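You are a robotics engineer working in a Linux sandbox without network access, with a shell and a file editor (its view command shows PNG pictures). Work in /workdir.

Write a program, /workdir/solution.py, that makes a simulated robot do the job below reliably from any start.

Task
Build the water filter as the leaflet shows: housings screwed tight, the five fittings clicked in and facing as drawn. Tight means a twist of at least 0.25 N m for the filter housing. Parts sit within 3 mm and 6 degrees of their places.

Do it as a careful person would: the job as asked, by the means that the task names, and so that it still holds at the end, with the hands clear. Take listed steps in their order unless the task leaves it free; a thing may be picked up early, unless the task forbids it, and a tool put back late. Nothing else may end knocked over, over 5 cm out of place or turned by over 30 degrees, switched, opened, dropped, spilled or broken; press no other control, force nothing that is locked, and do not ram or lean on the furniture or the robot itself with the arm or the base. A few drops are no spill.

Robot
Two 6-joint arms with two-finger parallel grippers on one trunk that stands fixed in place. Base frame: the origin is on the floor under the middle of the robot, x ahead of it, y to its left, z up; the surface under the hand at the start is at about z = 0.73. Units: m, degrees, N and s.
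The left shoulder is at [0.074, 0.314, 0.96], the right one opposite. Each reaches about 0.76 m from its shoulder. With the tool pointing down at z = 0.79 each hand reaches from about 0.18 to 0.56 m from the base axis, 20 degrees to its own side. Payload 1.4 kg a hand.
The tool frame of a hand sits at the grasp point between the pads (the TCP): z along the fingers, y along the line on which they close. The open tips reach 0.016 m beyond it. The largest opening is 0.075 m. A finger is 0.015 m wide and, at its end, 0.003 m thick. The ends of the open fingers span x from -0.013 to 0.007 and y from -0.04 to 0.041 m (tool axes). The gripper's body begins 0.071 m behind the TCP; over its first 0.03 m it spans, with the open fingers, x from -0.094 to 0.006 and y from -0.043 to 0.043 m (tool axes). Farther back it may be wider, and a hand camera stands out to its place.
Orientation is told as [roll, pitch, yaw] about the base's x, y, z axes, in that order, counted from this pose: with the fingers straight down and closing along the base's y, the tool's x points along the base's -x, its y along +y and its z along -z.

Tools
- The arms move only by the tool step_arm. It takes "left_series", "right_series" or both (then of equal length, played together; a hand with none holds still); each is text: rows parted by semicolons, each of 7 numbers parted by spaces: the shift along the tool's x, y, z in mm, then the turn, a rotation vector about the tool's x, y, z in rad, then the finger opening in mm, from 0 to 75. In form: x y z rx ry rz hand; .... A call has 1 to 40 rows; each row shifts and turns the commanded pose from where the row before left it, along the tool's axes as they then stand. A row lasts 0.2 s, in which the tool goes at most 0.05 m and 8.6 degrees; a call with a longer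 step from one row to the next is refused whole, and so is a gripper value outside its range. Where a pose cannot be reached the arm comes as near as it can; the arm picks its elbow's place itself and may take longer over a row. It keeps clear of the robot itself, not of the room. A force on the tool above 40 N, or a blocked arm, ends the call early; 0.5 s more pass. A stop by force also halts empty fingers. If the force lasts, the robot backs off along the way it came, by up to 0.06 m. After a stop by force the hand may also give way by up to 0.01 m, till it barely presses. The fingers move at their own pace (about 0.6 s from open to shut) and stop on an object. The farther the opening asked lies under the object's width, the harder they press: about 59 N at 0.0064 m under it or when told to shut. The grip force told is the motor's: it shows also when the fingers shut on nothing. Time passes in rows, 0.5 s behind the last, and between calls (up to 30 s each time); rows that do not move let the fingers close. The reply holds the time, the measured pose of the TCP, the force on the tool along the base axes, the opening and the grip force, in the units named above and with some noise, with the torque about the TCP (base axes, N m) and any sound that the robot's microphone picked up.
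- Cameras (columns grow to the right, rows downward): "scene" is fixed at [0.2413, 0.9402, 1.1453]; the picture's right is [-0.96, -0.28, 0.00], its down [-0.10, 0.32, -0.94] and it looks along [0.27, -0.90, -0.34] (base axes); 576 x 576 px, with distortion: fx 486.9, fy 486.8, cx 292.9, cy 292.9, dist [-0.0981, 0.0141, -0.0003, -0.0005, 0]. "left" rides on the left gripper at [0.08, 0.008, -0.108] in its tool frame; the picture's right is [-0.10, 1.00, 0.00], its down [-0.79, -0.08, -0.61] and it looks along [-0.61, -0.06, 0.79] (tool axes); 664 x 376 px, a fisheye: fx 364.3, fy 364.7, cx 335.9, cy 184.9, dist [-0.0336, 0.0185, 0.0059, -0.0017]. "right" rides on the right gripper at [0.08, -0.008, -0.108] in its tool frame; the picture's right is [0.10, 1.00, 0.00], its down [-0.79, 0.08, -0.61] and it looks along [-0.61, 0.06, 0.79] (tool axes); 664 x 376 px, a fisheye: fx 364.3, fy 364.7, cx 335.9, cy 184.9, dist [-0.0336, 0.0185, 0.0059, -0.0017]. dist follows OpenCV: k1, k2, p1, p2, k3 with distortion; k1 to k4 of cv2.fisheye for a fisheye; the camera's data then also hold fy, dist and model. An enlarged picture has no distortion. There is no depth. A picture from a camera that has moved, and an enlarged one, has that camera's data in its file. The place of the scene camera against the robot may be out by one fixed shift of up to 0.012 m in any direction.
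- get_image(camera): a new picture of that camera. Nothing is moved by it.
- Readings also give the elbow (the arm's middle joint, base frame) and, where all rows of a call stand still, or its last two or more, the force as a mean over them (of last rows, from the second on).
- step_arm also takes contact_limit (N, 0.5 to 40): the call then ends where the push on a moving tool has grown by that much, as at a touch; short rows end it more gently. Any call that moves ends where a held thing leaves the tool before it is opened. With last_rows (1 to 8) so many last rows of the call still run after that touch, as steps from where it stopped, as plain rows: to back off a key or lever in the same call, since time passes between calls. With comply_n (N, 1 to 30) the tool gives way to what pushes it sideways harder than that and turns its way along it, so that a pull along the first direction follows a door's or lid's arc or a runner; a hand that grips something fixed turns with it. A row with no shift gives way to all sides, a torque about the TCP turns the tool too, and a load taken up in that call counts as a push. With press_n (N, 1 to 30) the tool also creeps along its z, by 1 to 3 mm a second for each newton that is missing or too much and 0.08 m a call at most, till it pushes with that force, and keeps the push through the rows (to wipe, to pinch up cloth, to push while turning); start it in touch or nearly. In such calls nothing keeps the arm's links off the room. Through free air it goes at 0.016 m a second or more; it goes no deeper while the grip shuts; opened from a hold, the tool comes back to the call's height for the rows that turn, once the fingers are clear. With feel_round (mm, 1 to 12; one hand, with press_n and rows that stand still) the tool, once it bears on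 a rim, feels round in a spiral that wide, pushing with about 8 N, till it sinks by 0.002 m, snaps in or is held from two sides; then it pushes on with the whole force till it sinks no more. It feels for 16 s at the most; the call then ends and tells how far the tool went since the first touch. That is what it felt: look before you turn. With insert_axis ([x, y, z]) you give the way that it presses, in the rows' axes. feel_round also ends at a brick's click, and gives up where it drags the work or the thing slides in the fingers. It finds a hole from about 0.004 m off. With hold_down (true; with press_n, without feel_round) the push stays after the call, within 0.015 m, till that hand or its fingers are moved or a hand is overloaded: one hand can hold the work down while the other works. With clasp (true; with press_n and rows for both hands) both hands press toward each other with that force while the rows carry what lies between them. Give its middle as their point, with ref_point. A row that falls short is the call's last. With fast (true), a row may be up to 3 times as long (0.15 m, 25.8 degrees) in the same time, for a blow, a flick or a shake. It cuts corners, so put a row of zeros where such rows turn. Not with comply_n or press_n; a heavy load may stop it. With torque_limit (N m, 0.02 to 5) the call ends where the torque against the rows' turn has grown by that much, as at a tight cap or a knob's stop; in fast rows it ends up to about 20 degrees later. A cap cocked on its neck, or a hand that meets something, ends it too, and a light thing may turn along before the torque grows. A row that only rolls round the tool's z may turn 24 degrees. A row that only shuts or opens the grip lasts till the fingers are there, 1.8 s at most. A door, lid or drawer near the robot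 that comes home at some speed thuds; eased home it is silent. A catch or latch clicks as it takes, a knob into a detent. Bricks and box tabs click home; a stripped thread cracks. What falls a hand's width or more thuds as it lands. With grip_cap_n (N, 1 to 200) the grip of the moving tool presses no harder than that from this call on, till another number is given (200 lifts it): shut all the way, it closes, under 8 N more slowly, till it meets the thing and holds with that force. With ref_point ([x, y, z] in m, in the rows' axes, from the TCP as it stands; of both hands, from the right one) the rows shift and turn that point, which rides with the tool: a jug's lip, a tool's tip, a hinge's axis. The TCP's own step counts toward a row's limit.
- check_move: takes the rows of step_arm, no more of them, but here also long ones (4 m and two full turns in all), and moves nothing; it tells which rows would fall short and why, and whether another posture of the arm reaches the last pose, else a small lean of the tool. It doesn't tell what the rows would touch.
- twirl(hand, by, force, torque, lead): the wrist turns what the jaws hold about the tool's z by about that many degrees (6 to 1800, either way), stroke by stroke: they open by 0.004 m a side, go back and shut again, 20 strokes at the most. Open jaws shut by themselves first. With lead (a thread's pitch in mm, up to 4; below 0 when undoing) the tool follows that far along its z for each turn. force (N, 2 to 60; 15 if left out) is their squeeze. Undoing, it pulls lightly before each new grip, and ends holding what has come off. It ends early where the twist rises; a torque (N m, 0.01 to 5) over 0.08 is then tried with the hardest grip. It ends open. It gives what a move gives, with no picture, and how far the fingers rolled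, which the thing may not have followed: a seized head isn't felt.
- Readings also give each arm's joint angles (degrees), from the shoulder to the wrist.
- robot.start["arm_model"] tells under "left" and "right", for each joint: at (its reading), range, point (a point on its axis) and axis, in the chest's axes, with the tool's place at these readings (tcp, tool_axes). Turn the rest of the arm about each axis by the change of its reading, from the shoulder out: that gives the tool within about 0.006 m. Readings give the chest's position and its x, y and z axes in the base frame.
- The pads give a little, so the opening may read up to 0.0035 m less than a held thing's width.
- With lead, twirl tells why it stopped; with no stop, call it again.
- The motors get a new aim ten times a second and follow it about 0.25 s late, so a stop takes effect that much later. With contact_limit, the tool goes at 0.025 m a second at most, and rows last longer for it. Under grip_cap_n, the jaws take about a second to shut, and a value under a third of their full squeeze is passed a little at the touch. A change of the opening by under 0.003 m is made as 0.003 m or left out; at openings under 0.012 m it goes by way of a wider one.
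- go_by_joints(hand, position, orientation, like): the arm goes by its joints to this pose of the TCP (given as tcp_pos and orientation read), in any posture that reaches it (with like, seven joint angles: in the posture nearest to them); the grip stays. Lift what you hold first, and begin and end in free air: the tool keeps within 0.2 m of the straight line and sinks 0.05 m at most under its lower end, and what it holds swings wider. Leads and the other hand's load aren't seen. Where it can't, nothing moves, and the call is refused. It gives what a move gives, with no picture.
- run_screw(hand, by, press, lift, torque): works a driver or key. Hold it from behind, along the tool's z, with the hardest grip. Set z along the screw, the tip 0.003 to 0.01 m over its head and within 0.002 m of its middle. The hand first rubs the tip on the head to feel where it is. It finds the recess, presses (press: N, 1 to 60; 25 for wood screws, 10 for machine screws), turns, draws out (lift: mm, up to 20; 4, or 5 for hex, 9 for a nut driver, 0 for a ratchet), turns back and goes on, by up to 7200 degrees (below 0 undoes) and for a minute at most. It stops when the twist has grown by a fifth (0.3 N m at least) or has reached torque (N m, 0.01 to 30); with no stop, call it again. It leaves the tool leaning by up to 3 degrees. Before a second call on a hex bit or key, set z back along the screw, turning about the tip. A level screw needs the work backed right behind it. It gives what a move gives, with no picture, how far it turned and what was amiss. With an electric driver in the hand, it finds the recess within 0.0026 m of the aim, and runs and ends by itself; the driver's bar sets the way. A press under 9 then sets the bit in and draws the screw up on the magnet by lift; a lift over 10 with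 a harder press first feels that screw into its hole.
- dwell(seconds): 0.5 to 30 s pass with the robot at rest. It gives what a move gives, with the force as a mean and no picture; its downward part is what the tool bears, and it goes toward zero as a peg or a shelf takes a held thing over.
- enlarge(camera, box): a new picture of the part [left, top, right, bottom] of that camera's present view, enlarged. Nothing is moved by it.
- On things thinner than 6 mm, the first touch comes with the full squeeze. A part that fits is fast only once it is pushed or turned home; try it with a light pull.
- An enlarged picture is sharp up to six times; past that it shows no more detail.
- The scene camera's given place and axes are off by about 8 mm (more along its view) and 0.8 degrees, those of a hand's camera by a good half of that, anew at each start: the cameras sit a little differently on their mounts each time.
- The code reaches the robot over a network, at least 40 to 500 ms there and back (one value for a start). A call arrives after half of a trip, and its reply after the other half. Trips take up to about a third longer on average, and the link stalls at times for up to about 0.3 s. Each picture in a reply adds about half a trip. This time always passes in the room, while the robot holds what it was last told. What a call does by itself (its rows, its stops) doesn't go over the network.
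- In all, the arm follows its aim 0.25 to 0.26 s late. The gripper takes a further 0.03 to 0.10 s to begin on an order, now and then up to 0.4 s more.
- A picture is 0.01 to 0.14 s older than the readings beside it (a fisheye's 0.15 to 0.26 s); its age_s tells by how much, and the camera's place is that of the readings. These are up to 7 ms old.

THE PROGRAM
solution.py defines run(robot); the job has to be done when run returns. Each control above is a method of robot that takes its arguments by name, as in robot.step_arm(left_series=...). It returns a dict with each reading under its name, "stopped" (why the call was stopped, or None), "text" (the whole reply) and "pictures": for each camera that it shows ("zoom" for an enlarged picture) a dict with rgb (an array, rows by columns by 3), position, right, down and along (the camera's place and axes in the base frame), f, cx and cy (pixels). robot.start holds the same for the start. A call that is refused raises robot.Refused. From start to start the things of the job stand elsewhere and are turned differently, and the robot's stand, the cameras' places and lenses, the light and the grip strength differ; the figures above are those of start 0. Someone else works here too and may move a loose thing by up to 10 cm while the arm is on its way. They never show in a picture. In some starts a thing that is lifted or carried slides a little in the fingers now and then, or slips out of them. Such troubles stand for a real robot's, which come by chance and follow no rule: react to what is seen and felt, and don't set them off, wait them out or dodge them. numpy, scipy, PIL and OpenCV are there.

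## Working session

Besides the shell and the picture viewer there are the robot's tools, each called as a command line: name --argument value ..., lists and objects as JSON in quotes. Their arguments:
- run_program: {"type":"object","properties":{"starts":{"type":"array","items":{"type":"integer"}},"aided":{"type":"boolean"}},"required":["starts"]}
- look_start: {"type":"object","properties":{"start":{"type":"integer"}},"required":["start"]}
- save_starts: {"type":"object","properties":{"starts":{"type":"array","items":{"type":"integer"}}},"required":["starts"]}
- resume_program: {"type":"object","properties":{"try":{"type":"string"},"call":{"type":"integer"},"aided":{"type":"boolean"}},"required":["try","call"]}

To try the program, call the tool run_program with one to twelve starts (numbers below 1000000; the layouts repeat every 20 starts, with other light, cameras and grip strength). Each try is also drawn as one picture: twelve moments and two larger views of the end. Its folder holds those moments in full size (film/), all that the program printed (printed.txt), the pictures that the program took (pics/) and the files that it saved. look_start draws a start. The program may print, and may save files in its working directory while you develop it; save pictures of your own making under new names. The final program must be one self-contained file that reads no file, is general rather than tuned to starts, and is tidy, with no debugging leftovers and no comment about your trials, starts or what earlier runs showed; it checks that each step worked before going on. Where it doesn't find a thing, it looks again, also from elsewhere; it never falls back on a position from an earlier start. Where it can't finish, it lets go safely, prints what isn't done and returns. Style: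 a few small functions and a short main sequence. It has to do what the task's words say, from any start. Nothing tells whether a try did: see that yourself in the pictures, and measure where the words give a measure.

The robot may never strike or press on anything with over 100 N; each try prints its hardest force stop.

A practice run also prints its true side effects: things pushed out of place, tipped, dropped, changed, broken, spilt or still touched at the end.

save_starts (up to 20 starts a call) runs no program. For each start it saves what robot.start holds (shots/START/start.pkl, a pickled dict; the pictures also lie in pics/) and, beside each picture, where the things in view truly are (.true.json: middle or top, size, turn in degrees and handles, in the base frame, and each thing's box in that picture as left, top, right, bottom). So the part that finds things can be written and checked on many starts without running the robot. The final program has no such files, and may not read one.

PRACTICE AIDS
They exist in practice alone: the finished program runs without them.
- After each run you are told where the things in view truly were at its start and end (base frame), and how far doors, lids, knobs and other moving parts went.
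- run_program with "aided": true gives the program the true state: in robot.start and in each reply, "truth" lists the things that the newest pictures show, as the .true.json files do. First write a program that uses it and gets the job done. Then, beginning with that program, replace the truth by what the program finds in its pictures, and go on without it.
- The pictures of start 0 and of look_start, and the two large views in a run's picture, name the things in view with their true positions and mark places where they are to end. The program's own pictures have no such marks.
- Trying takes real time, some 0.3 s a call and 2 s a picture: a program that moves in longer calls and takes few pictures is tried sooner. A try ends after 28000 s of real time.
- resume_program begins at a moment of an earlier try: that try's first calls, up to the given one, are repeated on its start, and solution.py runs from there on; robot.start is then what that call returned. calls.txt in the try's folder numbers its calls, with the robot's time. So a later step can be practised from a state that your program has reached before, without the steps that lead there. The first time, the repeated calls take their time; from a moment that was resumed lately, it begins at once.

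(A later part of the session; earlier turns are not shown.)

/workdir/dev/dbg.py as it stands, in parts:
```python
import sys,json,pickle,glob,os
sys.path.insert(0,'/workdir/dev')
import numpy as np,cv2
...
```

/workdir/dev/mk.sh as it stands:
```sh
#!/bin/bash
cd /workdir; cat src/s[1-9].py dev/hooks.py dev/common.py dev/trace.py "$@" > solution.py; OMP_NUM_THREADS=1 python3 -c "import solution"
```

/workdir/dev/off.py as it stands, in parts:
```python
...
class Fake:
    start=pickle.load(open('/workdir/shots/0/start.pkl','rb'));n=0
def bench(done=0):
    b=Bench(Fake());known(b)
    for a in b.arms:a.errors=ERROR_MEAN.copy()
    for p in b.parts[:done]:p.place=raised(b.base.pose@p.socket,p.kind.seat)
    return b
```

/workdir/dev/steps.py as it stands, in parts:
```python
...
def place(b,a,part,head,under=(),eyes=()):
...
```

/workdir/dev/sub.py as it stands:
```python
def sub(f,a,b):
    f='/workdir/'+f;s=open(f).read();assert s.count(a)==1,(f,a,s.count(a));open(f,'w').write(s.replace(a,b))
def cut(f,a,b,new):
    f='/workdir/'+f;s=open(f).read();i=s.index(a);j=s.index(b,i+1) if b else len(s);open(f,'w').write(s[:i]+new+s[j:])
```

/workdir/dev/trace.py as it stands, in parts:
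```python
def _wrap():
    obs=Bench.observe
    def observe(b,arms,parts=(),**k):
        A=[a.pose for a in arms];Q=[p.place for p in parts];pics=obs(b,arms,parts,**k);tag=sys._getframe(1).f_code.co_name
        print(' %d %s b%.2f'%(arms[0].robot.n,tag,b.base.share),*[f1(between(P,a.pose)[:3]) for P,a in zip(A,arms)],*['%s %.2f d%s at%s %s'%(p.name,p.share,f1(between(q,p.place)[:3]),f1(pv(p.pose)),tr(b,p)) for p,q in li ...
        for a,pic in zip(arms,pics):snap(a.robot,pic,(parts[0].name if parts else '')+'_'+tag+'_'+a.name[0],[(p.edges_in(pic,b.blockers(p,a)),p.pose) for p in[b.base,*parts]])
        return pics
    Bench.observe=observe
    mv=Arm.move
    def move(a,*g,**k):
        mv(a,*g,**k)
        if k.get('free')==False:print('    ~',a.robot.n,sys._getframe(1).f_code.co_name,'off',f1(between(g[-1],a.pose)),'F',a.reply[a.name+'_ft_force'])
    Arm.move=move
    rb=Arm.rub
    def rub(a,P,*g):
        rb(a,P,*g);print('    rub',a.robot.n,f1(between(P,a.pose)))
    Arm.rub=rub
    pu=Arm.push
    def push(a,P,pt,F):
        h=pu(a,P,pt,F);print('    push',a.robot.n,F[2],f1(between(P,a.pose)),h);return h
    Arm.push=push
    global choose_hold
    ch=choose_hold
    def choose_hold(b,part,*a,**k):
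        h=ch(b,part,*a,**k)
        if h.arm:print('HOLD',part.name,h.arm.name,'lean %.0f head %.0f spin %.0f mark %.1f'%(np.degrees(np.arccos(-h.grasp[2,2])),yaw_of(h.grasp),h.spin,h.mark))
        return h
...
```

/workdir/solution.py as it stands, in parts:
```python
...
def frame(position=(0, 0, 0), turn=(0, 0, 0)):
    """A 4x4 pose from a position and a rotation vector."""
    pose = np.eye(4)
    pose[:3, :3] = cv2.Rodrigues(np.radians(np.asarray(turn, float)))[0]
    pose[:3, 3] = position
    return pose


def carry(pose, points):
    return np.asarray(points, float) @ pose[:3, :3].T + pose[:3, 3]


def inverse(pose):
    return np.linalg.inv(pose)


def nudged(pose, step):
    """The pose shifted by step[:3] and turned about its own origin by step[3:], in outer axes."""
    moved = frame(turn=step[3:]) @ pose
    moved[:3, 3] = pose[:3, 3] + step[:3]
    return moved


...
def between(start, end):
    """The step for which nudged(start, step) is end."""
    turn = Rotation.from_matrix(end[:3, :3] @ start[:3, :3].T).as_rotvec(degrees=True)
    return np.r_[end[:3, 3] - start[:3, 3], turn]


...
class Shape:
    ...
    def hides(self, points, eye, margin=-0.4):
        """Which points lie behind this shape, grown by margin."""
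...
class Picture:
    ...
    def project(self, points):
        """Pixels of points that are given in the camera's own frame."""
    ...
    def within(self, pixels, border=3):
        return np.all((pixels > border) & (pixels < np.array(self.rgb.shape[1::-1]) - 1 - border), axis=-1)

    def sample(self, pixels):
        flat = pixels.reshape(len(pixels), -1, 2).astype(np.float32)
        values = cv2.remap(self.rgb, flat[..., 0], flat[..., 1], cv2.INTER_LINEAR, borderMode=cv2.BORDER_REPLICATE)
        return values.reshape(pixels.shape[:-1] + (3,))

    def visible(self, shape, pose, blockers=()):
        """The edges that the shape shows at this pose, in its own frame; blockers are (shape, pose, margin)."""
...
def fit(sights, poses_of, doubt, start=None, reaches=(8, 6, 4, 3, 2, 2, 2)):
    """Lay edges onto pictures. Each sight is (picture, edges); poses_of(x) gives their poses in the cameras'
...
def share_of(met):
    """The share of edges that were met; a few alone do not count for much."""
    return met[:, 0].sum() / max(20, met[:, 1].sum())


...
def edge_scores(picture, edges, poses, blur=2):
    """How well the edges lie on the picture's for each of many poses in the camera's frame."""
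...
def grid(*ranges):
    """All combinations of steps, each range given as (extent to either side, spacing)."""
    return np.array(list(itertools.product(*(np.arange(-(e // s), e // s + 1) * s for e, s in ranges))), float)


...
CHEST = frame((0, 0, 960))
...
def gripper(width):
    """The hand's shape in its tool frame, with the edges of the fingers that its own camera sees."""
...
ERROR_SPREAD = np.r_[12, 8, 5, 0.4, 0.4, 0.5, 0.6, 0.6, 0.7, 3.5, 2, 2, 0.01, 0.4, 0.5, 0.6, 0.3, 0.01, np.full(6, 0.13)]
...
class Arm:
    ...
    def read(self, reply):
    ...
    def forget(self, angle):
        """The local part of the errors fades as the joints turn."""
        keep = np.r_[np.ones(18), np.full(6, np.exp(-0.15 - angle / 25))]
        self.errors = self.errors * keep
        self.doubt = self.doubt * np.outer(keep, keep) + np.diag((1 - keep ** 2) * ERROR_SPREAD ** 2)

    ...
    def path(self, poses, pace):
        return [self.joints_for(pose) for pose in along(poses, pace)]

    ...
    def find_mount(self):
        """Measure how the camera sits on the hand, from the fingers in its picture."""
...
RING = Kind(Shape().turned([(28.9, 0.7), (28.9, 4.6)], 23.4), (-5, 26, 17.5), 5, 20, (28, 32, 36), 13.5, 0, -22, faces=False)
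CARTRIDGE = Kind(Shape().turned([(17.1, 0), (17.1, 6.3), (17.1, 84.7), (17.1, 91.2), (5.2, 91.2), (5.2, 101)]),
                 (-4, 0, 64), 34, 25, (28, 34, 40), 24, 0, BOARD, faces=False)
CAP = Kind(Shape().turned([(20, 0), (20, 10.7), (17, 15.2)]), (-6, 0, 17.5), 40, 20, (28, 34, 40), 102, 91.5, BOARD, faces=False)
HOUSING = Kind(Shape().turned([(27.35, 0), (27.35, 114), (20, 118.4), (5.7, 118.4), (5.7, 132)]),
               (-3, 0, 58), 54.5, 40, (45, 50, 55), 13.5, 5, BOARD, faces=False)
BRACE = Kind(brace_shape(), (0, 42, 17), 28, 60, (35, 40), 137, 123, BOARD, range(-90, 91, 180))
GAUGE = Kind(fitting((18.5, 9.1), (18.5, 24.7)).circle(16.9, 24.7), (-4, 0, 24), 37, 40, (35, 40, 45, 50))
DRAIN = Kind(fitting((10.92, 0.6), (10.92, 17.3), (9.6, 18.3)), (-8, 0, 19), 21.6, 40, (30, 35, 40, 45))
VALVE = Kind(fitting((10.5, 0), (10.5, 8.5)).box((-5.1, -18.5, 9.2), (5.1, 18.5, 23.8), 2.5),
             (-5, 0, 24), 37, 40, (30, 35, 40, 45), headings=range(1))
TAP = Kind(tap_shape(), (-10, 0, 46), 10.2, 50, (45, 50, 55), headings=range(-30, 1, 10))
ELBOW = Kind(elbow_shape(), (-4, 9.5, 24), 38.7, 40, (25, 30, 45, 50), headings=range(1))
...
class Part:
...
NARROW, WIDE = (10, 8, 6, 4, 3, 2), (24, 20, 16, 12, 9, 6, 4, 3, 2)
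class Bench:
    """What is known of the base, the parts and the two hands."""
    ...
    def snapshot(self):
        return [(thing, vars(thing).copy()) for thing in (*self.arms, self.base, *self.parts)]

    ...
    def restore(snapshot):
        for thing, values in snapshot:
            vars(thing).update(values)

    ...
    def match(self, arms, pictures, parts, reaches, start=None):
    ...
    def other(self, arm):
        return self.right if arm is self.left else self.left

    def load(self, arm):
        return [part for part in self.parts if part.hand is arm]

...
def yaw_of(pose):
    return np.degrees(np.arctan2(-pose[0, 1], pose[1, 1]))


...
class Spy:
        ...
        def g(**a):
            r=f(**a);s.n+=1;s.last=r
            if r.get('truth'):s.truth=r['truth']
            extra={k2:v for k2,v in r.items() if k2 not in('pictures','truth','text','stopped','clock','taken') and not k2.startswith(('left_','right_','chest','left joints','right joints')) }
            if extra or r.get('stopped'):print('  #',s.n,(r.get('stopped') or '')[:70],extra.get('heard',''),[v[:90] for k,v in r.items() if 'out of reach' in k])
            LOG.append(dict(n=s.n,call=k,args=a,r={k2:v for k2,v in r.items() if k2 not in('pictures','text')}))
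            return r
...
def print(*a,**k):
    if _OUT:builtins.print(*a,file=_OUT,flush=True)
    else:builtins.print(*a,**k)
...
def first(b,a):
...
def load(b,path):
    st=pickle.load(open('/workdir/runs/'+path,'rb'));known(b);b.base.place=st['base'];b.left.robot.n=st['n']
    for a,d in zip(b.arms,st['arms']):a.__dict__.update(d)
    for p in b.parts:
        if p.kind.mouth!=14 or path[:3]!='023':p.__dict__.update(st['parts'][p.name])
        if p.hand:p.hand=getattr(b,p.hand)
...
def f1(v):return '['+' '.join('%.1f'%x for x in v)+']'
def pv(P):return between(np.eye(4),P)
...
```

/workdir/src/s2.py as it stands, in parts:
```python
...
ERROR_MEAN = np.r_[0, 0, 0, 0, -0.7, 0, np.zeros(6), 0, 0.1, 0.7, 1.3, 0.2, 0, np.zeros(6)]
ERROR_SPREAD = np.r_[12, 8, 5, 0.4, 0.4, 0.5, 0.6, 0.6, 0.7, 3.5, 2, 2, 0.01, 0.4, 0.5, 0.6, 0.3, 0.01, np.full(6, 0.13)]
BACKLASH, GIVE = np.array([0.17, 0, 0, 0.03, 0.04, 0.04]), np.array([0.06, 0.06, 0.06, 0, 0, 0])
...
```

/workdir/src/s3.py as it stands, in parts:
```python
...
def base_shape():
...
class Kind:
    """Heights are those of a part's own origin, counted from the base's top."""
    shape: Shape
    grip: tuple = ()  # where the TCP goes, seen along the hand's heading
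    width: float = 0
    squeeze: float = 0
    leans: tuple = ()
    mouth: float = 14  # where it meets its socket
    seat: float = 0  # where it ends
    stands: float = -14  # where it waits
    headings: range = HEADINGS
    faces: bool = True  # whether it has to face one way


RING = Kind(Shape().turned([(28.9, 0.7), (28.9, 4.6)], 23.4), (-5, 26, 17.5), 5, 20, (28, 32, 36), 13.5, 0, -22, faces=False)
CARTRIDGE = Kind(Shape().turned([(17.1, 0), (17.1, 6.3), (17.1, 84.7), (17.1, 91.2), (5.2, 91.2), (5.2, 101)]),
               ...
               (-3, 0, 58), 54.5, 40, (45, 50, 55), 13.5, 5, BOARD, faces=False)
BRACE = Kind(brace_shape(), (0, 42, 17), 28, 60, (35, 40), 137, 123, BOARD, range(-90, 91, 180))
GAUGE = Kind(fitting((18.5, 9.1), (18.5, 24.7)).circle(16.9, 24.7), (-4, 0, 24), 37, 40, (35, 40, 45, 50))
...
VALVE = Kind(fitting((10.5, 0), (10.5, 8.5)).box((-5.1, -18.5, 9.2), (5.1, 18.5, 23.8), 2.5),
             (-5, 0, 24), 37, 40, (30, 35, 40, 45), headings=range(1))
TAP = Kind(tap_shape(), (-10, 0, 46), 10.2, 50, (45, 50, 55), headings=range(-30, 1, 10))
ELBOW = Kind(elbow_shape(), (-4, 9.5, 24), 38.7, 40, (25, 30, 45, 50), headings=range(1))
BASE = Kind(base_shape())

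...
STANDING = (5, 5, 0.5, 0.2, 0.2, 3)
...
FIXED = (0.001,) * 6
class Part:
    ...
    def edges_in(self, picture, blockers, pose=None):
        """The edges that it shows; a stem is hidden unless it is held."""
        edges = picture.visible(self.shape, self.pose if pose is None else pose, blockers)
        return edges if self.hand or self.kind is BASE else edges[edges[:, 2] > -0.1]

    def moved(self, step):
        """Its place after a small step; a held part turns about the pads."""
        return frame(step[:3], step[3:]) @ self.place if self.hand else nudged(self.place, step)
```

View /tmp/m.png

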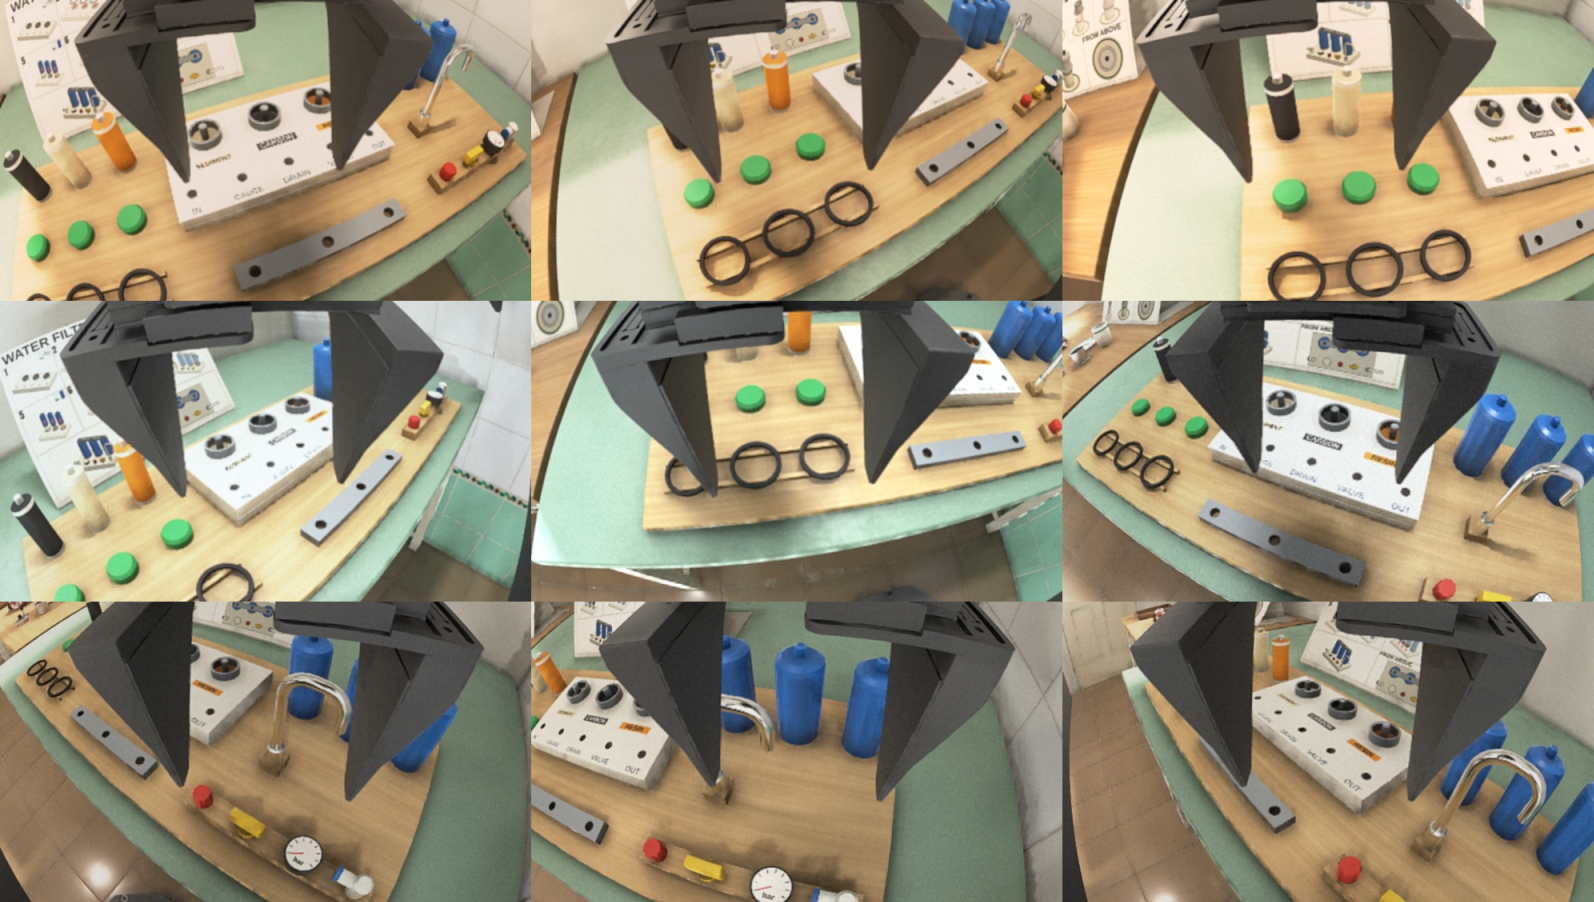

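```bash
cd /workdir && cat > src/s6.py <<'E'


# ---------------------------------------------------------------- finding things

# Where a hand looks from: ahead of the robot, out to its own side of the base, height, lean and heading.
VIEWS = [(370, 70, 950, 0, -15), (330, 200, 930, 15, -35), (350, 290, 950, 0, -20), (410, 330, 940, 0, 0)]
MORE_VIEWS = [(300, 260, 930, -10, 0), (420, 180, 950, 10, 15), (320, 380, 950, 10, -30), (320, 100, 950, -10, 0)]
TILE = grid((35, 5), (35, 5), (0, 1))


def likely_places(pictures, kind, middle, extent, blur):
    """Upright poses within this extent of a middle, the one that suits the pictures' edges best first."""
    found = []
    for corner, turn in itertools.product(grid(*[(size + 37, 75) for size in extent], (0, 1)), kind.turns):
        centre = frame(middle + corner, (0, 0, turn))
        poses, scores = np.tile(centre, (len(TILE), 1, 1)), np.zeros(len(TILE))
        poses[:, :3, 3] += TILE
        for picture in pictures:
            if np.linalg.norm(picture.pose[:2, 3] - centre[:2, 3]) < 420:
                edges = picture.visible(kind.shape, centre)
                edges = edges if kind is BASE else edges[edges[:, 2] > -0.1]
                if len(edges) > 12:
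                    scores += edge_scores(picture, edges[::1 + len(edges) // 70], inverse(picture.pose) @ poses, blur)
        found.append((scores.max(), poses[scores.argmax()]))
    return [pose for score, pose in sorted(found, key=lambda entry: -entry[0]) if score > 0]


def find_base(bench, arm):
    """Look for the base with an arm whose errors are not known yet. The first arm to find it fixes its place."""
    base, picture, tries = bench.base, arm.picture(), []
    before, known = bench.snapshot(), base.pose if base.share else None
    for pose in likely_places([picture], BASE, base.pose[:3, 3], (100, 200), 4)[:4]:
        bench.restore(before)
        base.place, base.spread = pose, (30, 30, 8, 0.001, 0.001, 8)
        for reaches in (WIDE, NARROW):
            bench.match([arm], [picture], [base], reaches)
            arm.doubt = np.diag(ERROR_SPREAD ** 2)
        tries.append((base.share, bench.snapshot()))
    share, best = max(tries, key=lambda entry: entry[0], default=(0, None))
    bench.restore(best if share > 0.7 else before)
    if share > 0.7 and known is not None:
        stand = known @ inverse(base.pose) @ nudged(CHEST, arm.errors[:6])
        arm.errors, base.place = np.r_[between(CHEST, stand), arm.errors[6:]], known
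    base.spread = FIXED
    return share > 0.7


def measure(bench, part, pictures):
    """Fit a standing part's place to earlier pictures; its share tells how well they bear it out."""
    things = [(thing.shape, thing.pose, 1) for thing in (bench.base, *bench.parts) if thing is not part]
    for reaches in ((7, 5, 4), (3, 2, 2)):
        sights = [(picture, part.edges_in(picture, things + [picture.hand])) for picture in pictures]
        step, _, met = fit(sights, lambda x: [inverse(picture.pose) @ part.moved(x) for picture in pictures],
                           np.diag(STANDING) ** 2, reaches=reaches)
        part.place = part.moved(step)
    part.share = share_of(met)
E
python3 - <<'E'
import sys;sys.path.insert(0,'/workdir/dev')
from sub import *
sub('src/s3.py',"    faces: bool = True  # whether it has to face one way\n","    turns: tuple = (0,)  # the ways it may face\n")
s=open('/workdir/src/s3.py').read()
s=s.replace(", faces=False","").replace("range(-90, 91, 180))","range(-90, 91, 180), range(-90, 90, 10))").replace("40, (30, 35, 40, 45), headings=range(1))","40, (30, 35, 40, 45), headings=range(1), turns=range(-90, 90, 30))").replace("headings=range(-30, 1, 10))","headings=range(-30, 1, 10), turns=range(-180, 180, 20))").replace("45, 50), headings=range(1))","45, 50), headings=range(1), turns=range(-180, 180, 45))").replace("BASE = Kind(base_shape())","BASE = Kind(base_shape(), turns=range(-30, 31, 5))")
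open('/workdir/src/s3.py','w').write(s)
E
cat > /tmp/e.py <<'E'
def run(robot):pass
E
dev/mk.sh /tmp/e.py; cat > dev/sv.py <<'E'
import sys,time;sys.path.insert(0,'/workdir')
from solution import *
import solution as S
def views(s,ks=(0,3,1,2)):
    D=pickle.load(open('/workdir/runs/037_start%d/views.pkl'%s,'rb'))
    class R:start=D['start'];n=0
    b=Bench(R());b.base.place=frame((520,0,775));pics=[]
    for a in b.arms:
        ok=False
        for k in ks:
            v=[v for v in D['views'] if v['arm']==a.name and v['k']==k][0]
            a.forget(30);a.joints=v['joints'];a.width=v['width'];b.other(a).joints=v['other']
            a.picture=lambda:Picture(v['data'],a.pose@a.mount)
            if not ok:
                m=a.find_mount();t=time.time();ok=find_base(b,a);print(s,a.name,k,'mount %.2f'%m,ok,'%.2f'%b.base.share,f1(pv(b.base.pose)),'%.1fs'%(time.time()-t),end=' ')
            if ok:
                A=a.pose;p=S._obs(b,[a])[0];p.hand=(gripper(75),a.pose,2);pics.append(p);print('%.2f/%.0f'%(b.base.share,np.linalg.norm(between(A,a.pose)[:3])),end=' ')
        print()
    return b,pics
if __name__=='__main__':
  for s in map(int,sys.argv[1:]):
    b,pics=views(s)
    pickle.dump((b.base.pose,[(p.data,p.pose,p.hand[1]) for p in pics]),open('/tmp/sv%d.pkl'%s,'wb'))
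E
sed -i 's/^    obs=Bench.observe/    global _obs;_obs=obs=Bench.observe/' dev/trace.py; dev/mk.sh /tmp/e.py; export OMP_NUM_THREADS=1; (python3 dev/sv.py 0 1 2 3 4 5 > /tmp/a.txt 2>&1 & python3 dev/sv.py 6 8 9 11 12 13 > /tmp/b.txt 2>&1; wait); cat /tmp/a.txt /tmp/b.txt
```

```text
0 left 0 mount 0.92 True 0.82 [535.1 60.6 775.4 -0.0 0.0 -0.2] 4.2s 0.81/0 0.80/2 0.86/0 0.86/1 
0 right 0 mount 0.92 True 0.89 [535.1 60.6 775.4 -0.0 -0.0 -0.2] 4.3s 0.89/0 0.84/8 0.90/3 0.86/2 
1 left 0 mount 0.82 True 0.85 [525.8 56.5 775.3 -0.0 -0.0 1.4] 3.1s 0.85/0 0.85/3 0.77/2 0.87/2 
1 right 0 mount 0.87 True 0.85 [525.8 56.5 775.3 -0.0 -0.0 1.4] 3.6s 0.85/0 0.80/4 0.84/2 0.82/1 
2 left 0 mount 0.90 True 0.82 [536.4 58.4 775.2 -0.0 0.0 0.3] 3.6s 0.82/0 0.74/3 0.87/1 0.86/1 
2 right 0 mount 0.92 True 0.86 [536.4 58.4 775.2 0.0 -0.0 0.3] 4.2s 0.85/0 0.79/2 0.82/1 0.89/2 
3 left 0 mount 0.92 True 0.85 [528.5 58.2 775.6 -0.0 0.0 -0.3] 4.3s 0.85/0 0.84/1 0.89/1 0.87/0 
3 right 0 mount 0.92 True 0.89 [528.5 58.2 775.6 0.0 -0.0 -0.3] 4.3s 0.89/0 0.88/1 0.90/1 0.87/1 
4 left 0 mount 0.92 True 0.84 [521.5 64.7 775.8 -0.0 -0.0 1.0] 3.8s 0.84/0 0.84/0 0.89/1 0.87/1 
4 right 0 mount 0.92 True 0.87 [521.5 64.7 775.8 -0.0 -0.0 1.0] 4.1s 0.87/0 0.86/5 0.92/3 0.86/2 
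5 left 0 mount 0.92 True 0.80 [537.9 65.3 776.3 -0.0 0.0 2.5] 4.0s 0.80/0 0.78/6 0.81/1 0.88/3 
5 right 0 mount 0.92 True 0.89 [537.9 65.3 776.3 0.0 0.0 2.5] 4.3s 0.88/0 0.84/3 0.92/2 0.88/1 
6 left 0 mount 0.92 True 0.81 [533.1 63.3 775.3 -0.0 -0.0 2.8] 3.0s 0.81/0 0.80/5 0.77/3 0.87/3 
6 right 0 mount 0.85 True 0.83 [533.1 63.3 775.3 0.0 0.0 2.8] 4.0s 0.83/0 0.73/6 0.85/2 0.84/1 
8 left 0 mount 0.92 True 0.88 [535.4 60.3 775.5 0.0 -0.0 3.0] 3.8s 0.88/0 0.86/7 0.90/3 0.88/1 
8 right 0 mount 0.87 True 0.90 [535.4 60.3 775.5 0.0 0.0 3.0] 4.3s 0.90/0 0.87/4 0.93/1 0.88/1 
9 left 0 mount 0.92 True 0.91 [545.2 61.0 775.9 0.0 0.0 1.9] 4.0s 0.91/0 0.86/5 0.88/3 0.86/2 
9 right 0 mount 0.92 True 0.87 [545.2 61.0 775.9 0.0 0.0 1.9] 4.3s 0.87/0 0.87/14 0.68/5 0.89/11 
11 left 0 mount 0.92 True 0.88 [530.3 49.7 775.3 0.0 -0.0 -1.7] 4.1s 0.88/0 0.88/4 0.89/2 0.89/1 
11 right 0 mount 0.87 True 0.87 [530.3 49.7 775.3 0.0 -0.0 -1.7] 4.2s 0.87/0 0.81/2 0.87/2 0.85/2 
12 left 0 mount 0.90 True 0.85 [539.6 56.3 775.5 0.0 0.0 0.4] 3.4s 0.85/0 0.79/3 0.85/2 0.87/2 
12 right 0 mount 0.92 True 0.84 [539.6 56.3 775.5 -0.0 -0.0 0.4] 4.1s 0.84/0 0.70/4 0.78/3 0.80/2 
13 left 0 mount 0.89 True 0.80 [526.5 49.7 774.9 0.0 -0.0 -1.8] 3.9s 0.80/0 0.72/4 0.82/2 0.82/2 
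13 right 0 mount 0.87 True 0.83 [526.5 49.7 774.9 -0.0 -0.0 -1.8] 3.9s 0.82/0 0.76/3 0.88/1 0.78/3 
```

```bash
cd /workdir && python3 - <<'E'
import sys;sys.path.insert(0,'/workdir/dev')
from sub import *
cut('src/s6.py','def find_base','def measure','''def find_base(bench, arm):
    """Look for the base with an arm whose errors are not known yet. The first arm to find it fixes its place."""
    base, picture, before, tries = bench.base, arm.picture(), bench.snapshot(), []
    for pose in likely_places([picture], BASE, base.pose[:3, 3], (100, 200), 4)[:4]:
        bench.restore(before)
        base.place = base.place if base.share else pose
        arm.errors = np.r_[between(CHEST, base.pose @ inverse(pose) @ nudged(CHEST, arm.errors[:6])), arm.errors[6:]]
        for reaches in (WIDE, NARROW):
            arm.doubt = np.diag(ERROR_SPREAD ** 2)
            bench.match([arm], [picture], [base], reaches)
        tries.append((base.share, bench.snapshot()))
    share, best = max(tries, key=lambda entry: entry[0], default=(0, None))
    bench.restore(best if share > 0.68 else before)
    return share > 0.68


''')
sub('src/s2.py','ERROR_SPREAD = np.r_[12, 8, 5, 0.4, 0.4, 0.5,','ERROR_SPREAD = np.r_[25, 40, 8, 0.4, 0.4, 4,')
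sub('dev/sv.py',"        print()","        print(f1(a.errors[:12]))")
E
dev/mk.sh /tmp/e.py; export OMP_NUM_THREADS=1; (python3 dev/sv.py 0 1 2 3 4 5 > /tmp/a.txt 2>&1 & python3 dev/sv.py 6 8 9 11 12 13 > /tmp/b.txt 2>&1; wait); cat /tmp/a.txt /tmp/b.txt | sed 's/mount//;s/True//;s/ 775.0 0.0 0.0//'
```

```text
0 left 0  0.92  0.82 [520.0 55.0 775.0 -0.0 0.0 -0.0] 3.7s 0.82/0 0.80/2 0.86/1 0.85/1 [-19.8 -3.6 3.5 0.1 -0.8 -0.3 0.1 0.0 0.1 -1.9 2.4 0.2]
0 right 0  0.92  0.88 [520.0 55.0 775.0 -0.0 -0.0 -0.0] 4.1s 0.88/0 0.84/5 0.91/1 0.86/2 [-0.2 -5.1 -0.0 -0.1 -1.1 0.4 -0.1 0.5 0.2 2.7 0.2 3.5]
1 left 0  0.82  0.85 [550.0 45.0 775.0 -0.0 -0.0 5.0] 4.0s 0.85/0 0.85/6 0.77/1 0.87/2 [34.2 -53.2 1.4 0.3 -0.7 4.7 -0.3 0.6 -0.1 2.4 -1.1 -1.7]
1 right 0  0.87  0.85 [550.0 45.0 775.0 -0.0 -0.0 5.0] 4.3s 0.85/0 0.79/4 0.86/1 0.81/1 [13.0 -56.9 2.5 -0.2 -0.7 5.2 0.1 0.2 -0.1 -2.7 0.9 1.1]
2 left 0  0.90  0.82 [525.0 65.0 -5.0] 4.2s 0.82/0 0.73/5 0.88/1 0.86/1 [-16.9 56.1 3.4 0.2 -1.1 -4.7 0.2 0.6 -0.3 -1.9 0.2 -0.4]
2 right 0  0.92  0.86 [525.0 65.0 775.0 0.0 -0.0 -5.0] 4.0s 0.85/0 0.79/4 0.83/1 0.89/3 [-0.7 54.0 1.9 -0.2 -0.8 -4.8 -0.2 0.2 0.4 1.4 -0.6 -0.3]
3 left 0  0.92  0.85 [530.0 45.0 775.0 -0.0 0.0 -5.0] 3.9s 0.85/0 0.84/4 0.89/1 0.87/1 [-1.0 33.4 -0.4 0.1 -1.3 -5.0 0.1 0.5 -0.1 0.7 1.6 0.6]
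3 right 0  0.92  0.89 [530.0 45.0 775.0 0.0 -0.0 -5.0] 4.1s 0.89/0 0.88/4 0.90/1 0.87/1 [-2.2 34.4 -0.3 -0.2 -0.8 -4.6 -0.1 0.1 0.1 0.7 -0.1 0.0]
4 left 0  0.92  0.84 [545.0 35.0 775.0 -0.0 -0.0 -0.0] 3.3s 0.84/0 0.84/1 0.90/1 0.87/1 [26.0 -24.1 -2.0 0.2 -0.7 -0.9 -0.1 0.5 -0.2 4.3 3.3 -0.5]
4 right 0  0.92  0.87 [545.0 35.0 775.0 -0.0 -0.0 0.0] 3.1s 0.87/0 0.87/5 0.92/4 0.86/2 [-2.1 -22.3 0.9 -0.1 -1.0 -0.1 0.1 0.2 -0.2 -3.5 -0.4 0.2]
5 left 0  0.92  0.80 [520.0 70.0 775.0 -0.0 0.0 0.0] 3.0s 0.80/0 0.79/6 0.81/1 0.88/1 [-19.2 10.1 2.2 0.3 -1.0 0.3 0.1 0.2 0.2 -2.8 0.6 -2.8]
5 right 0  0.92  0.88 [520.0 70.0 775.0 0.0 -0.0 -0.0] 4.0s 0.89/0 0.84/3 0.92/2 0.88/1 [-19.7 15.2 4.6 -0.1 -0.7 0.5 0.1 0.0 0.2 -1.9 1.2 -0.6]
6 left 0  0.92  0.81 [535.0 55.0 775.0 -0.0 -0.0 10.0] 3.8s 0.80/0 0.80/10 0.77/2 0.87/2 [18.2 -92.5 -0.1 0.4 -0.9 9.7 -0.4 0.6 -0.4 0.3 -0.3 -2.4]
6 right 0  0.85  0.83 [535.0 55.0 775.0 0.0 -0.0 10.0] 4.4s 0.83/0 0.73/6 0.85/1 0.84/2 [22.8 -96.0 3.3 -0.2 -0.4 9.8 -0.0 0.4 -0.1 -0.5 -1.8 2.0]
8 left 0  0.92  0.88 [535.0 65.0 775.0 0.0 -0.0 5.0] 4.0s 0.87/0 0.86/9 0.89/1 0.88/1 [7.8 -35.4 -0.6 0.3 -1.0 5.1 -0.2 0.3 -0.1 -0.7 -1.6 -3.2]
8 right 0  0.87  0.90 [535.0 65.0 775.0 0.0 -0.0 5.0] 3.9s 0.90/0 0.87/6 0.94/1 0.88/1 [9.8 -36.9 -0.0 -0.1 -0.6 5.3 0.1 0.1 -0.1 0.2 0.9 1.8]
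9 left 0  0.92  0.91 [510.0 85.0 5.0] 4.1s 0.91/0 0.86/6 0.89/2 0.86/1 [-32.7 -19.1 2.3 0.1 -0.9 5.6 -0.1 0.2 -0.2 -4.8 -1.9 -2.4]
9 right 0  0.92  0.87 [510.0 85.0 5.0] 4.1s 0.87/0 0.87/17 0.90/3 0.89/2 [-15.9 -17.2 -1.7 0.0 -1.1 6.3 -0.2 0.5 -0.3 1.3 0.7 -6.7]
11 left 0  0.92  0.88 [530.0 55.0 775.0 0.0 -0.0 -5.0] 3.9s 0.88/0 0.86/7 0.90/1 0.88/1 [-4.0 47.4 -1.2 0.1 -1.1 -4.4 0.1 0.3 -0.3 -0.3 -1.2 1.4]
11 right 0  0.87  0.86 [530.0 55.0 775.0 0.0 -0.0 -5.0] 4.4s 0.86/0 0.81/8 0.87/2 0.86/3 [9.3 44.1 0.8 -0.2 -0.9 -5.8 0.2 0.5 -0.0 2.0 -1.8 1.1]
12 left 0  0.90  0.85 [520.0 65.0 0.0] 3.5s 0.85/0 0.79/3 0.86/2 0.87/2 [-22.6 10.1 2.7 0.0 -0.9 0.1 0.1 0.0 0.0 -2.9 0.2 -0.2]
12 right 0  0.92  0.84 [520.0 65.0 775.0 -0.0 -0.0 -0.0] 4.2s 0.84/0 0.69/4 0.78/1 0.80/2 [-1.1 4.4 7.4 -0.0 -0.4 -0.3 -0.1 -0.0 0.5 0.9 -2.1 2.9]
13 left 0  0.89  0.80 [530.0 55.0 775.0 0.0 -0.0 -0.0] 3.4s 0.80/0 0.72/4 0.82/2 0.82/2 [1.8 -0.4 2.6 0.4 -0.7 0.9 0.0 0.5 -0.2 -0.4 -1.9 1.2]
13 right 0  0.87  0.82 [530.0 55.0 775.0 0.0 -0.0 0.0] 3.0s 0.82/0 0.75/2 0.88/1 0.78/2 [2.8 -0.2 -0.5 -0.0 -1.1 1.0 -0.0 0.4 0.1 1.6 2.0 -1.3]
```

```bash
cd /workdir && cat > dev/sv2.py <<'E'
import sys,time;sys.path.insert(0,'/workdir')
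from solution import *
for s in map(int,sys.argv[1:]):
    B,ps=pickle.load(open('/tmp/sv%d.pkl'%s,'rb'));W=frame((532.5,55,775))@inverse(B)
    class R:start=pickle.load(open('/workdir/shots/0/start.pkl','rb'));n=0
    b=Bench(R());b.base.place=W@B;pics=[]
    for d,P,H in ps:p=Picture(d,W@P);p.hand=(gripper(75),W@H,2);pics.append(p)
    k=Bench(R());known(k);out=[];T=time.time()
    for name,kind,n in(('hou',HOUSING,3),('car',CARTRIDGE,3),('cap',CAP,3),('rin',RING,3),('bra',BRACE,1),('tap',TAP,1),('gau',GAUGE,1),('val',VALVE,1),('dra',DRAIN,1),('elb',ELBOW,1)):
        t=time.time();L=likely_places(pics,kind,np.array([500,55,775+kind.stands]),(170,440),2);tr_=[p for p in k.parts if p.kind is kind];res=[]
        for i,P in enumerate(L[:12]):
            p=Part(name,kind,None,P);measure(b,p,pics)
            d=min(np.linalg.norm(p.pose[:2,3]-q.pose[:2,3]) for q in tr_);res.append((p.share,d,yaw_of(p.pose),i,p))
        res.sort(key=lambda r:-r[0]);got=[]
        for r in res:
            if len(got)<n and all(np.linalg.norm(r[4].pose[:2,3]-g[4].pose[:2,3])>25 for g in got):got.append(r)
        b.parts+=[g[4] for g in got]
        false=max([r[0] for r in res if r[1]>6 or abs(r[2])>25],default=0)
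        out.append('%s %s f%.2f'%(name,','.join('%.2f/%.0f/%d'%(g[0],g[1],g[3])+('/%.0f'%g[2] if len(kind.turns)>1 else '') for g in got),false))
    print(s,' | '.join(out).replace('0.','.'),'%.0fs'%(time.time()-T),flush=True)
E
export OMP_NUM_THREADS=1; (python3 dev/sv2.py 0 1 2  > /tmp/a.txt 2>&1 & python3 dev/sv2.py 9 12 13 > /tmp/b.txt 2>&1; wait); cat /tmp/a.txt /tmp/b.txt
```

```text
0 hou .87/0/4,.80/1/0,.79/1/1 f.35 | car .92/2/0,.91/1/1,.84/1/2 f.40 | cap .93/1/2,.92/1/1,.92/0/0 f.51 | rin .77/1/3,.71/0/0,.70/1/1 f.51 | bra .94/0/0/0 f.76 | tap .72/1/0/-0 f.70 | gau .79/0/2 f.72 | val .86/0/0/0 f.48 | dra .87/0/0 f.53 | elb .57/496/5/-47 f.57 73s
1 hou .84/1/1,.83/0/2,.80/1/0 f.50 | car .92/1/1,.87/2/0,.82/1/2 f.41 | cap .81/1/0,.78/1/1,.77/2/2 f.49 | rin .85/2/2,.79/1/1,.75/1/0 f.53 | bra .85/0/0/0 f.62 | tap .64/3/0/-1 f.59 | gau .81/1/3 f.58 | val .60/276/6/1 f.60 | dra .85/0/1 f.53 | elb .53/431/7/143 f.53 78s
2 hou .84/1/2,.80/1/1,.77/1/0 f.49 | car .88/2/0,.86/1/1,.81/1/3 f.34 | cap .91/1/1,.91/2/2,.91/0/0 f.51 | rin .76/1/2,.71/0/1,.71/1/0 f.55 | bra .94/0/0/0 f.79 | tap .71/1/0/0 f.66 | gau .81/1/7 f.71 | val .86/0/0/-0 f.49 | dra .85/0/0 f.55 | elb .55/436/1/-125 f.55 76s
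9 hou .84/1/0,.81/0/2,.81/1/1 f.48 | car .92/1/0,.89/0/1,.83/1/2 f.50 | cap .91/1/1,.89/0/0,.88/1/2 f.58 | rin .80/336/7,.78/0/0,.76/0/1 f.80 | bra .91/0/0/-0 f.75 | tap .72/1/0/1 f.64 | gau .81/0/3 f.52 | val .84/0/0/0 f.55 | dra .87/0/0 f.60 | elb .54/344/2/-52 f.54 77s
12 hou .88/0/2,.83/1/1,.82/1/0 f.47 | car .93/1/1,.91/1/0,.84/1/2 f.34 | cap .94/0/0,.93/1/2,.92/1/1 f.62 | rin .78/1/3,.77/0/0,.75/0/1 f.54 | bra .95/0/0/0 f.74 | tap .76/1/0/0 f.71 | gau .83/0/0 f.80 | val .87/0/0/-0 f.63 | dra .87/0/0 f.53 | elb .59/355/8/141 f.59 74s
13 hou .81/0/2,.76/1/1,.76/0/0 f.45 | car .86/2/0,.83/0/1,.68/1/2 f.31 | cap .92/1/1,.92/0/0,.89/1/2 f.46 | rin .76/1/2,.74/1/1,.73/0/0 f.52 | bra .94/0/0/0 f.67 | tap .72/1/0/-0 f.67 | gau .79/445/2 f.79 | val .84/1/0/-0 f.54 | dra .86/0/0 f.50 | elb .61/494/8/-2 f.61 79s
```

```bash
cd /workdir && cat > dev/sv3.py <<'E'
import sys,time,collections;sys.path.insert(0,'/workdir')
from solution import *
Z={RING:(26,0,4),CARTRIDGE:(0,0,50),CAP:(0,0,10),HOUSING:(0,0,70),BRACE:(0,42,12),GAUGE:(6,6,25),DRAIN:(0,0,14),VALVE:(0,0,20),TAP:(0,0,14),ELBOW:(0,0,24)}
C=collections.defaultdict(list)
for s in(0,1,2,3,4,5,6,8,9,11,12,13):
    B,ps=pickle.load(open('/tmp/sv%d.pkl'%s,'rb'));W=frame((532.5,55,775))@inverse(B)
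    class R:start=pickle.load(open('/workdir/shots/0/start.pkl','rb'));n=0
    k=Bench(R());known(k)
    for d,P,H in ps:
        p=Picture(d,W@P);eye=p.pose[:3,3]
        def col(pts,but):
            pts=np.array(pts,float);px=p.project(carry(inverse(p.pose),pts));ok=p.within(px)&(np.linalg.norm(pts[:,:2]-eye[:2],axis=1)<420)
            for sh,at in[(gripper(75),W@H)]+[(q.shape,q.pose) for q in k.parts if q is not but]:ok&=~sh.hides(carry(inverse(at),pts),carry(inverse(at),eye),2)
            return p.sample(px)[ok,0]
        w=col([(x,y,775) for x in(465,500,540,600) for y in range(-80,200,20)],None)
        if len(w)<3:continue
        w=np.median(w,0);C['white'].append(w)
        def add(n,c):
            for x in c:l=np.log((x+8)/(w+8));C[n].append((l[0]-l[1],l[2]-l[1],l.mean()))
        add('wood',col([(440,y,745) for y in range(-340,460,40)],None))
        for q in k.parts:add(q.name.rstrip('012'),col([carry(q.pose,Z[q.kind])],q))
for n,v in C.items():v=np.array(v);print('%-9s'%n,len(v),*[np.percentile(v[:,i],(2,15,50,85,98)) for i in range(3)])
E
OMP_NUM_THREADS=1 python3 dev/sv3.py
```

```text
Traceback (most recent call last):
  File "/workdir/dev/sv3.py", line 20, in <module>
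    add('wood',col([(440,y,745) for y in range(-340,460,40)],None))
    ~~~^^^^^^^^^^^^^^^^^^^^^^^^^^^^^^^^^^^^^^^^^^^^^^^^^^^^^^^^^^^^
  File "/workdir/dev/sv3.py", line 19, in add
    for x in c:l=np.log((x+8)/(w+8));C[n].append((l[0]-l[1],l[2]-l[1],l.mean()))
                                                  ~^^^
IndexError: invalid index to scalar variable.
```

```bash
cd /workdir && sed -i 's/return p.sample(px)\[ok,0\]/return p.sample(px)[ok]/' dev/sv3.py; OMP_NUM_THREADS=1 python3 dev/sv3.py
```

```text
white     96 [199.8  212.97 243.3  254.33 254.69] [197.06 205.94 240.41 254.38 254.74] [179.25 194.27 234.77 254.3  254.68]
wood      1107 [-0.01  0.09  0.16  0.19  0.23] [-0.37 -0.33 -0.28 -0.25 -0.04] [-0.75 -0.52 -0.35 -0.17  0.  ]
ring      149 [0.   0.02 0.05 0.12 0.24] [-0.19 -0.11 -0.03  0.01  0.04] [-1.5  -1.39 -1.24 -0.99 -0.3 ]
sediment  42 [0.03 0.05 0.07 0.13 0.17] [-0.37 -0.29 -0.22 -0.18 -0.16] [-0.46 -0.37 -0.21 -0.13 -0.05]
carbon    35 [-0.02 -0.01  0.02  0.08  0.17] [-0.22 -0.15 -0.05  0.02  0.03] [-1.69 -1.53 -1.43 -1.34 -1.23]
resin     30 [0.39 0.42 0.48 0.54 0.56] [-1.07 -1.01 -0.96 -0.89 -0.86] [-1.02 -0.9  -0.71 -0.61 -0.58]
cap       148 [-0.81 -0.76 -0.69 -0.52 -0.06] [-0.53 -0.49 -0.45 -0.36 -0.  ] [-0.76 -0.71 -0.55 -0.28  0.01]
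brace     87 [-0.05 -0.04 -0.02  0.    0.03] [-0.04 -0.01  0.03  0.06  0.07] [-0.76 -0.43 -0.29 -0.06  0.  ]
drain     58 [0.46 0.64 0.85 1.02 1.08] [-0.17 -0.14 -0.08 -0.05 -0.03] [-0.89 -0.79 -0.67 -0.49 -0.32]
valve     51 [0.   0.03 0.11 0.18 0.19] [-1.06 -0.99 -0.84 -0.59 -0.46] [-0.63 -0.54 -0.39 -0.21 -0.15]
tap       58 [-0.01  0.01  0.06  0.14  0.16] [-0.29 -0.23 -0.09 -0.01  0.04] [-0.54 -0.49 -0.29 -0.11  0.04]
housing   81 [-0.61 -0.54 -0.45 -0.35 -0.21] [0.29 0.38 0.43 0.51 0.53] [-1.18 -1.06 -0.93 -0.8  -0.66]
gauge     33 [-0.01 -0.    0.    0.02  0.05] [-0.09 -0.03 -0.    0.01  0.04] [-0.34 -0.24 -0.    0.03  0.08]
elbow     25 [-0.02 -0.01  0.    0.02  0.05] [-0.1  -0.05 -0.02 -0.    0.03] [-0.43 -0.27 -0.15 -0.    0.06]
```

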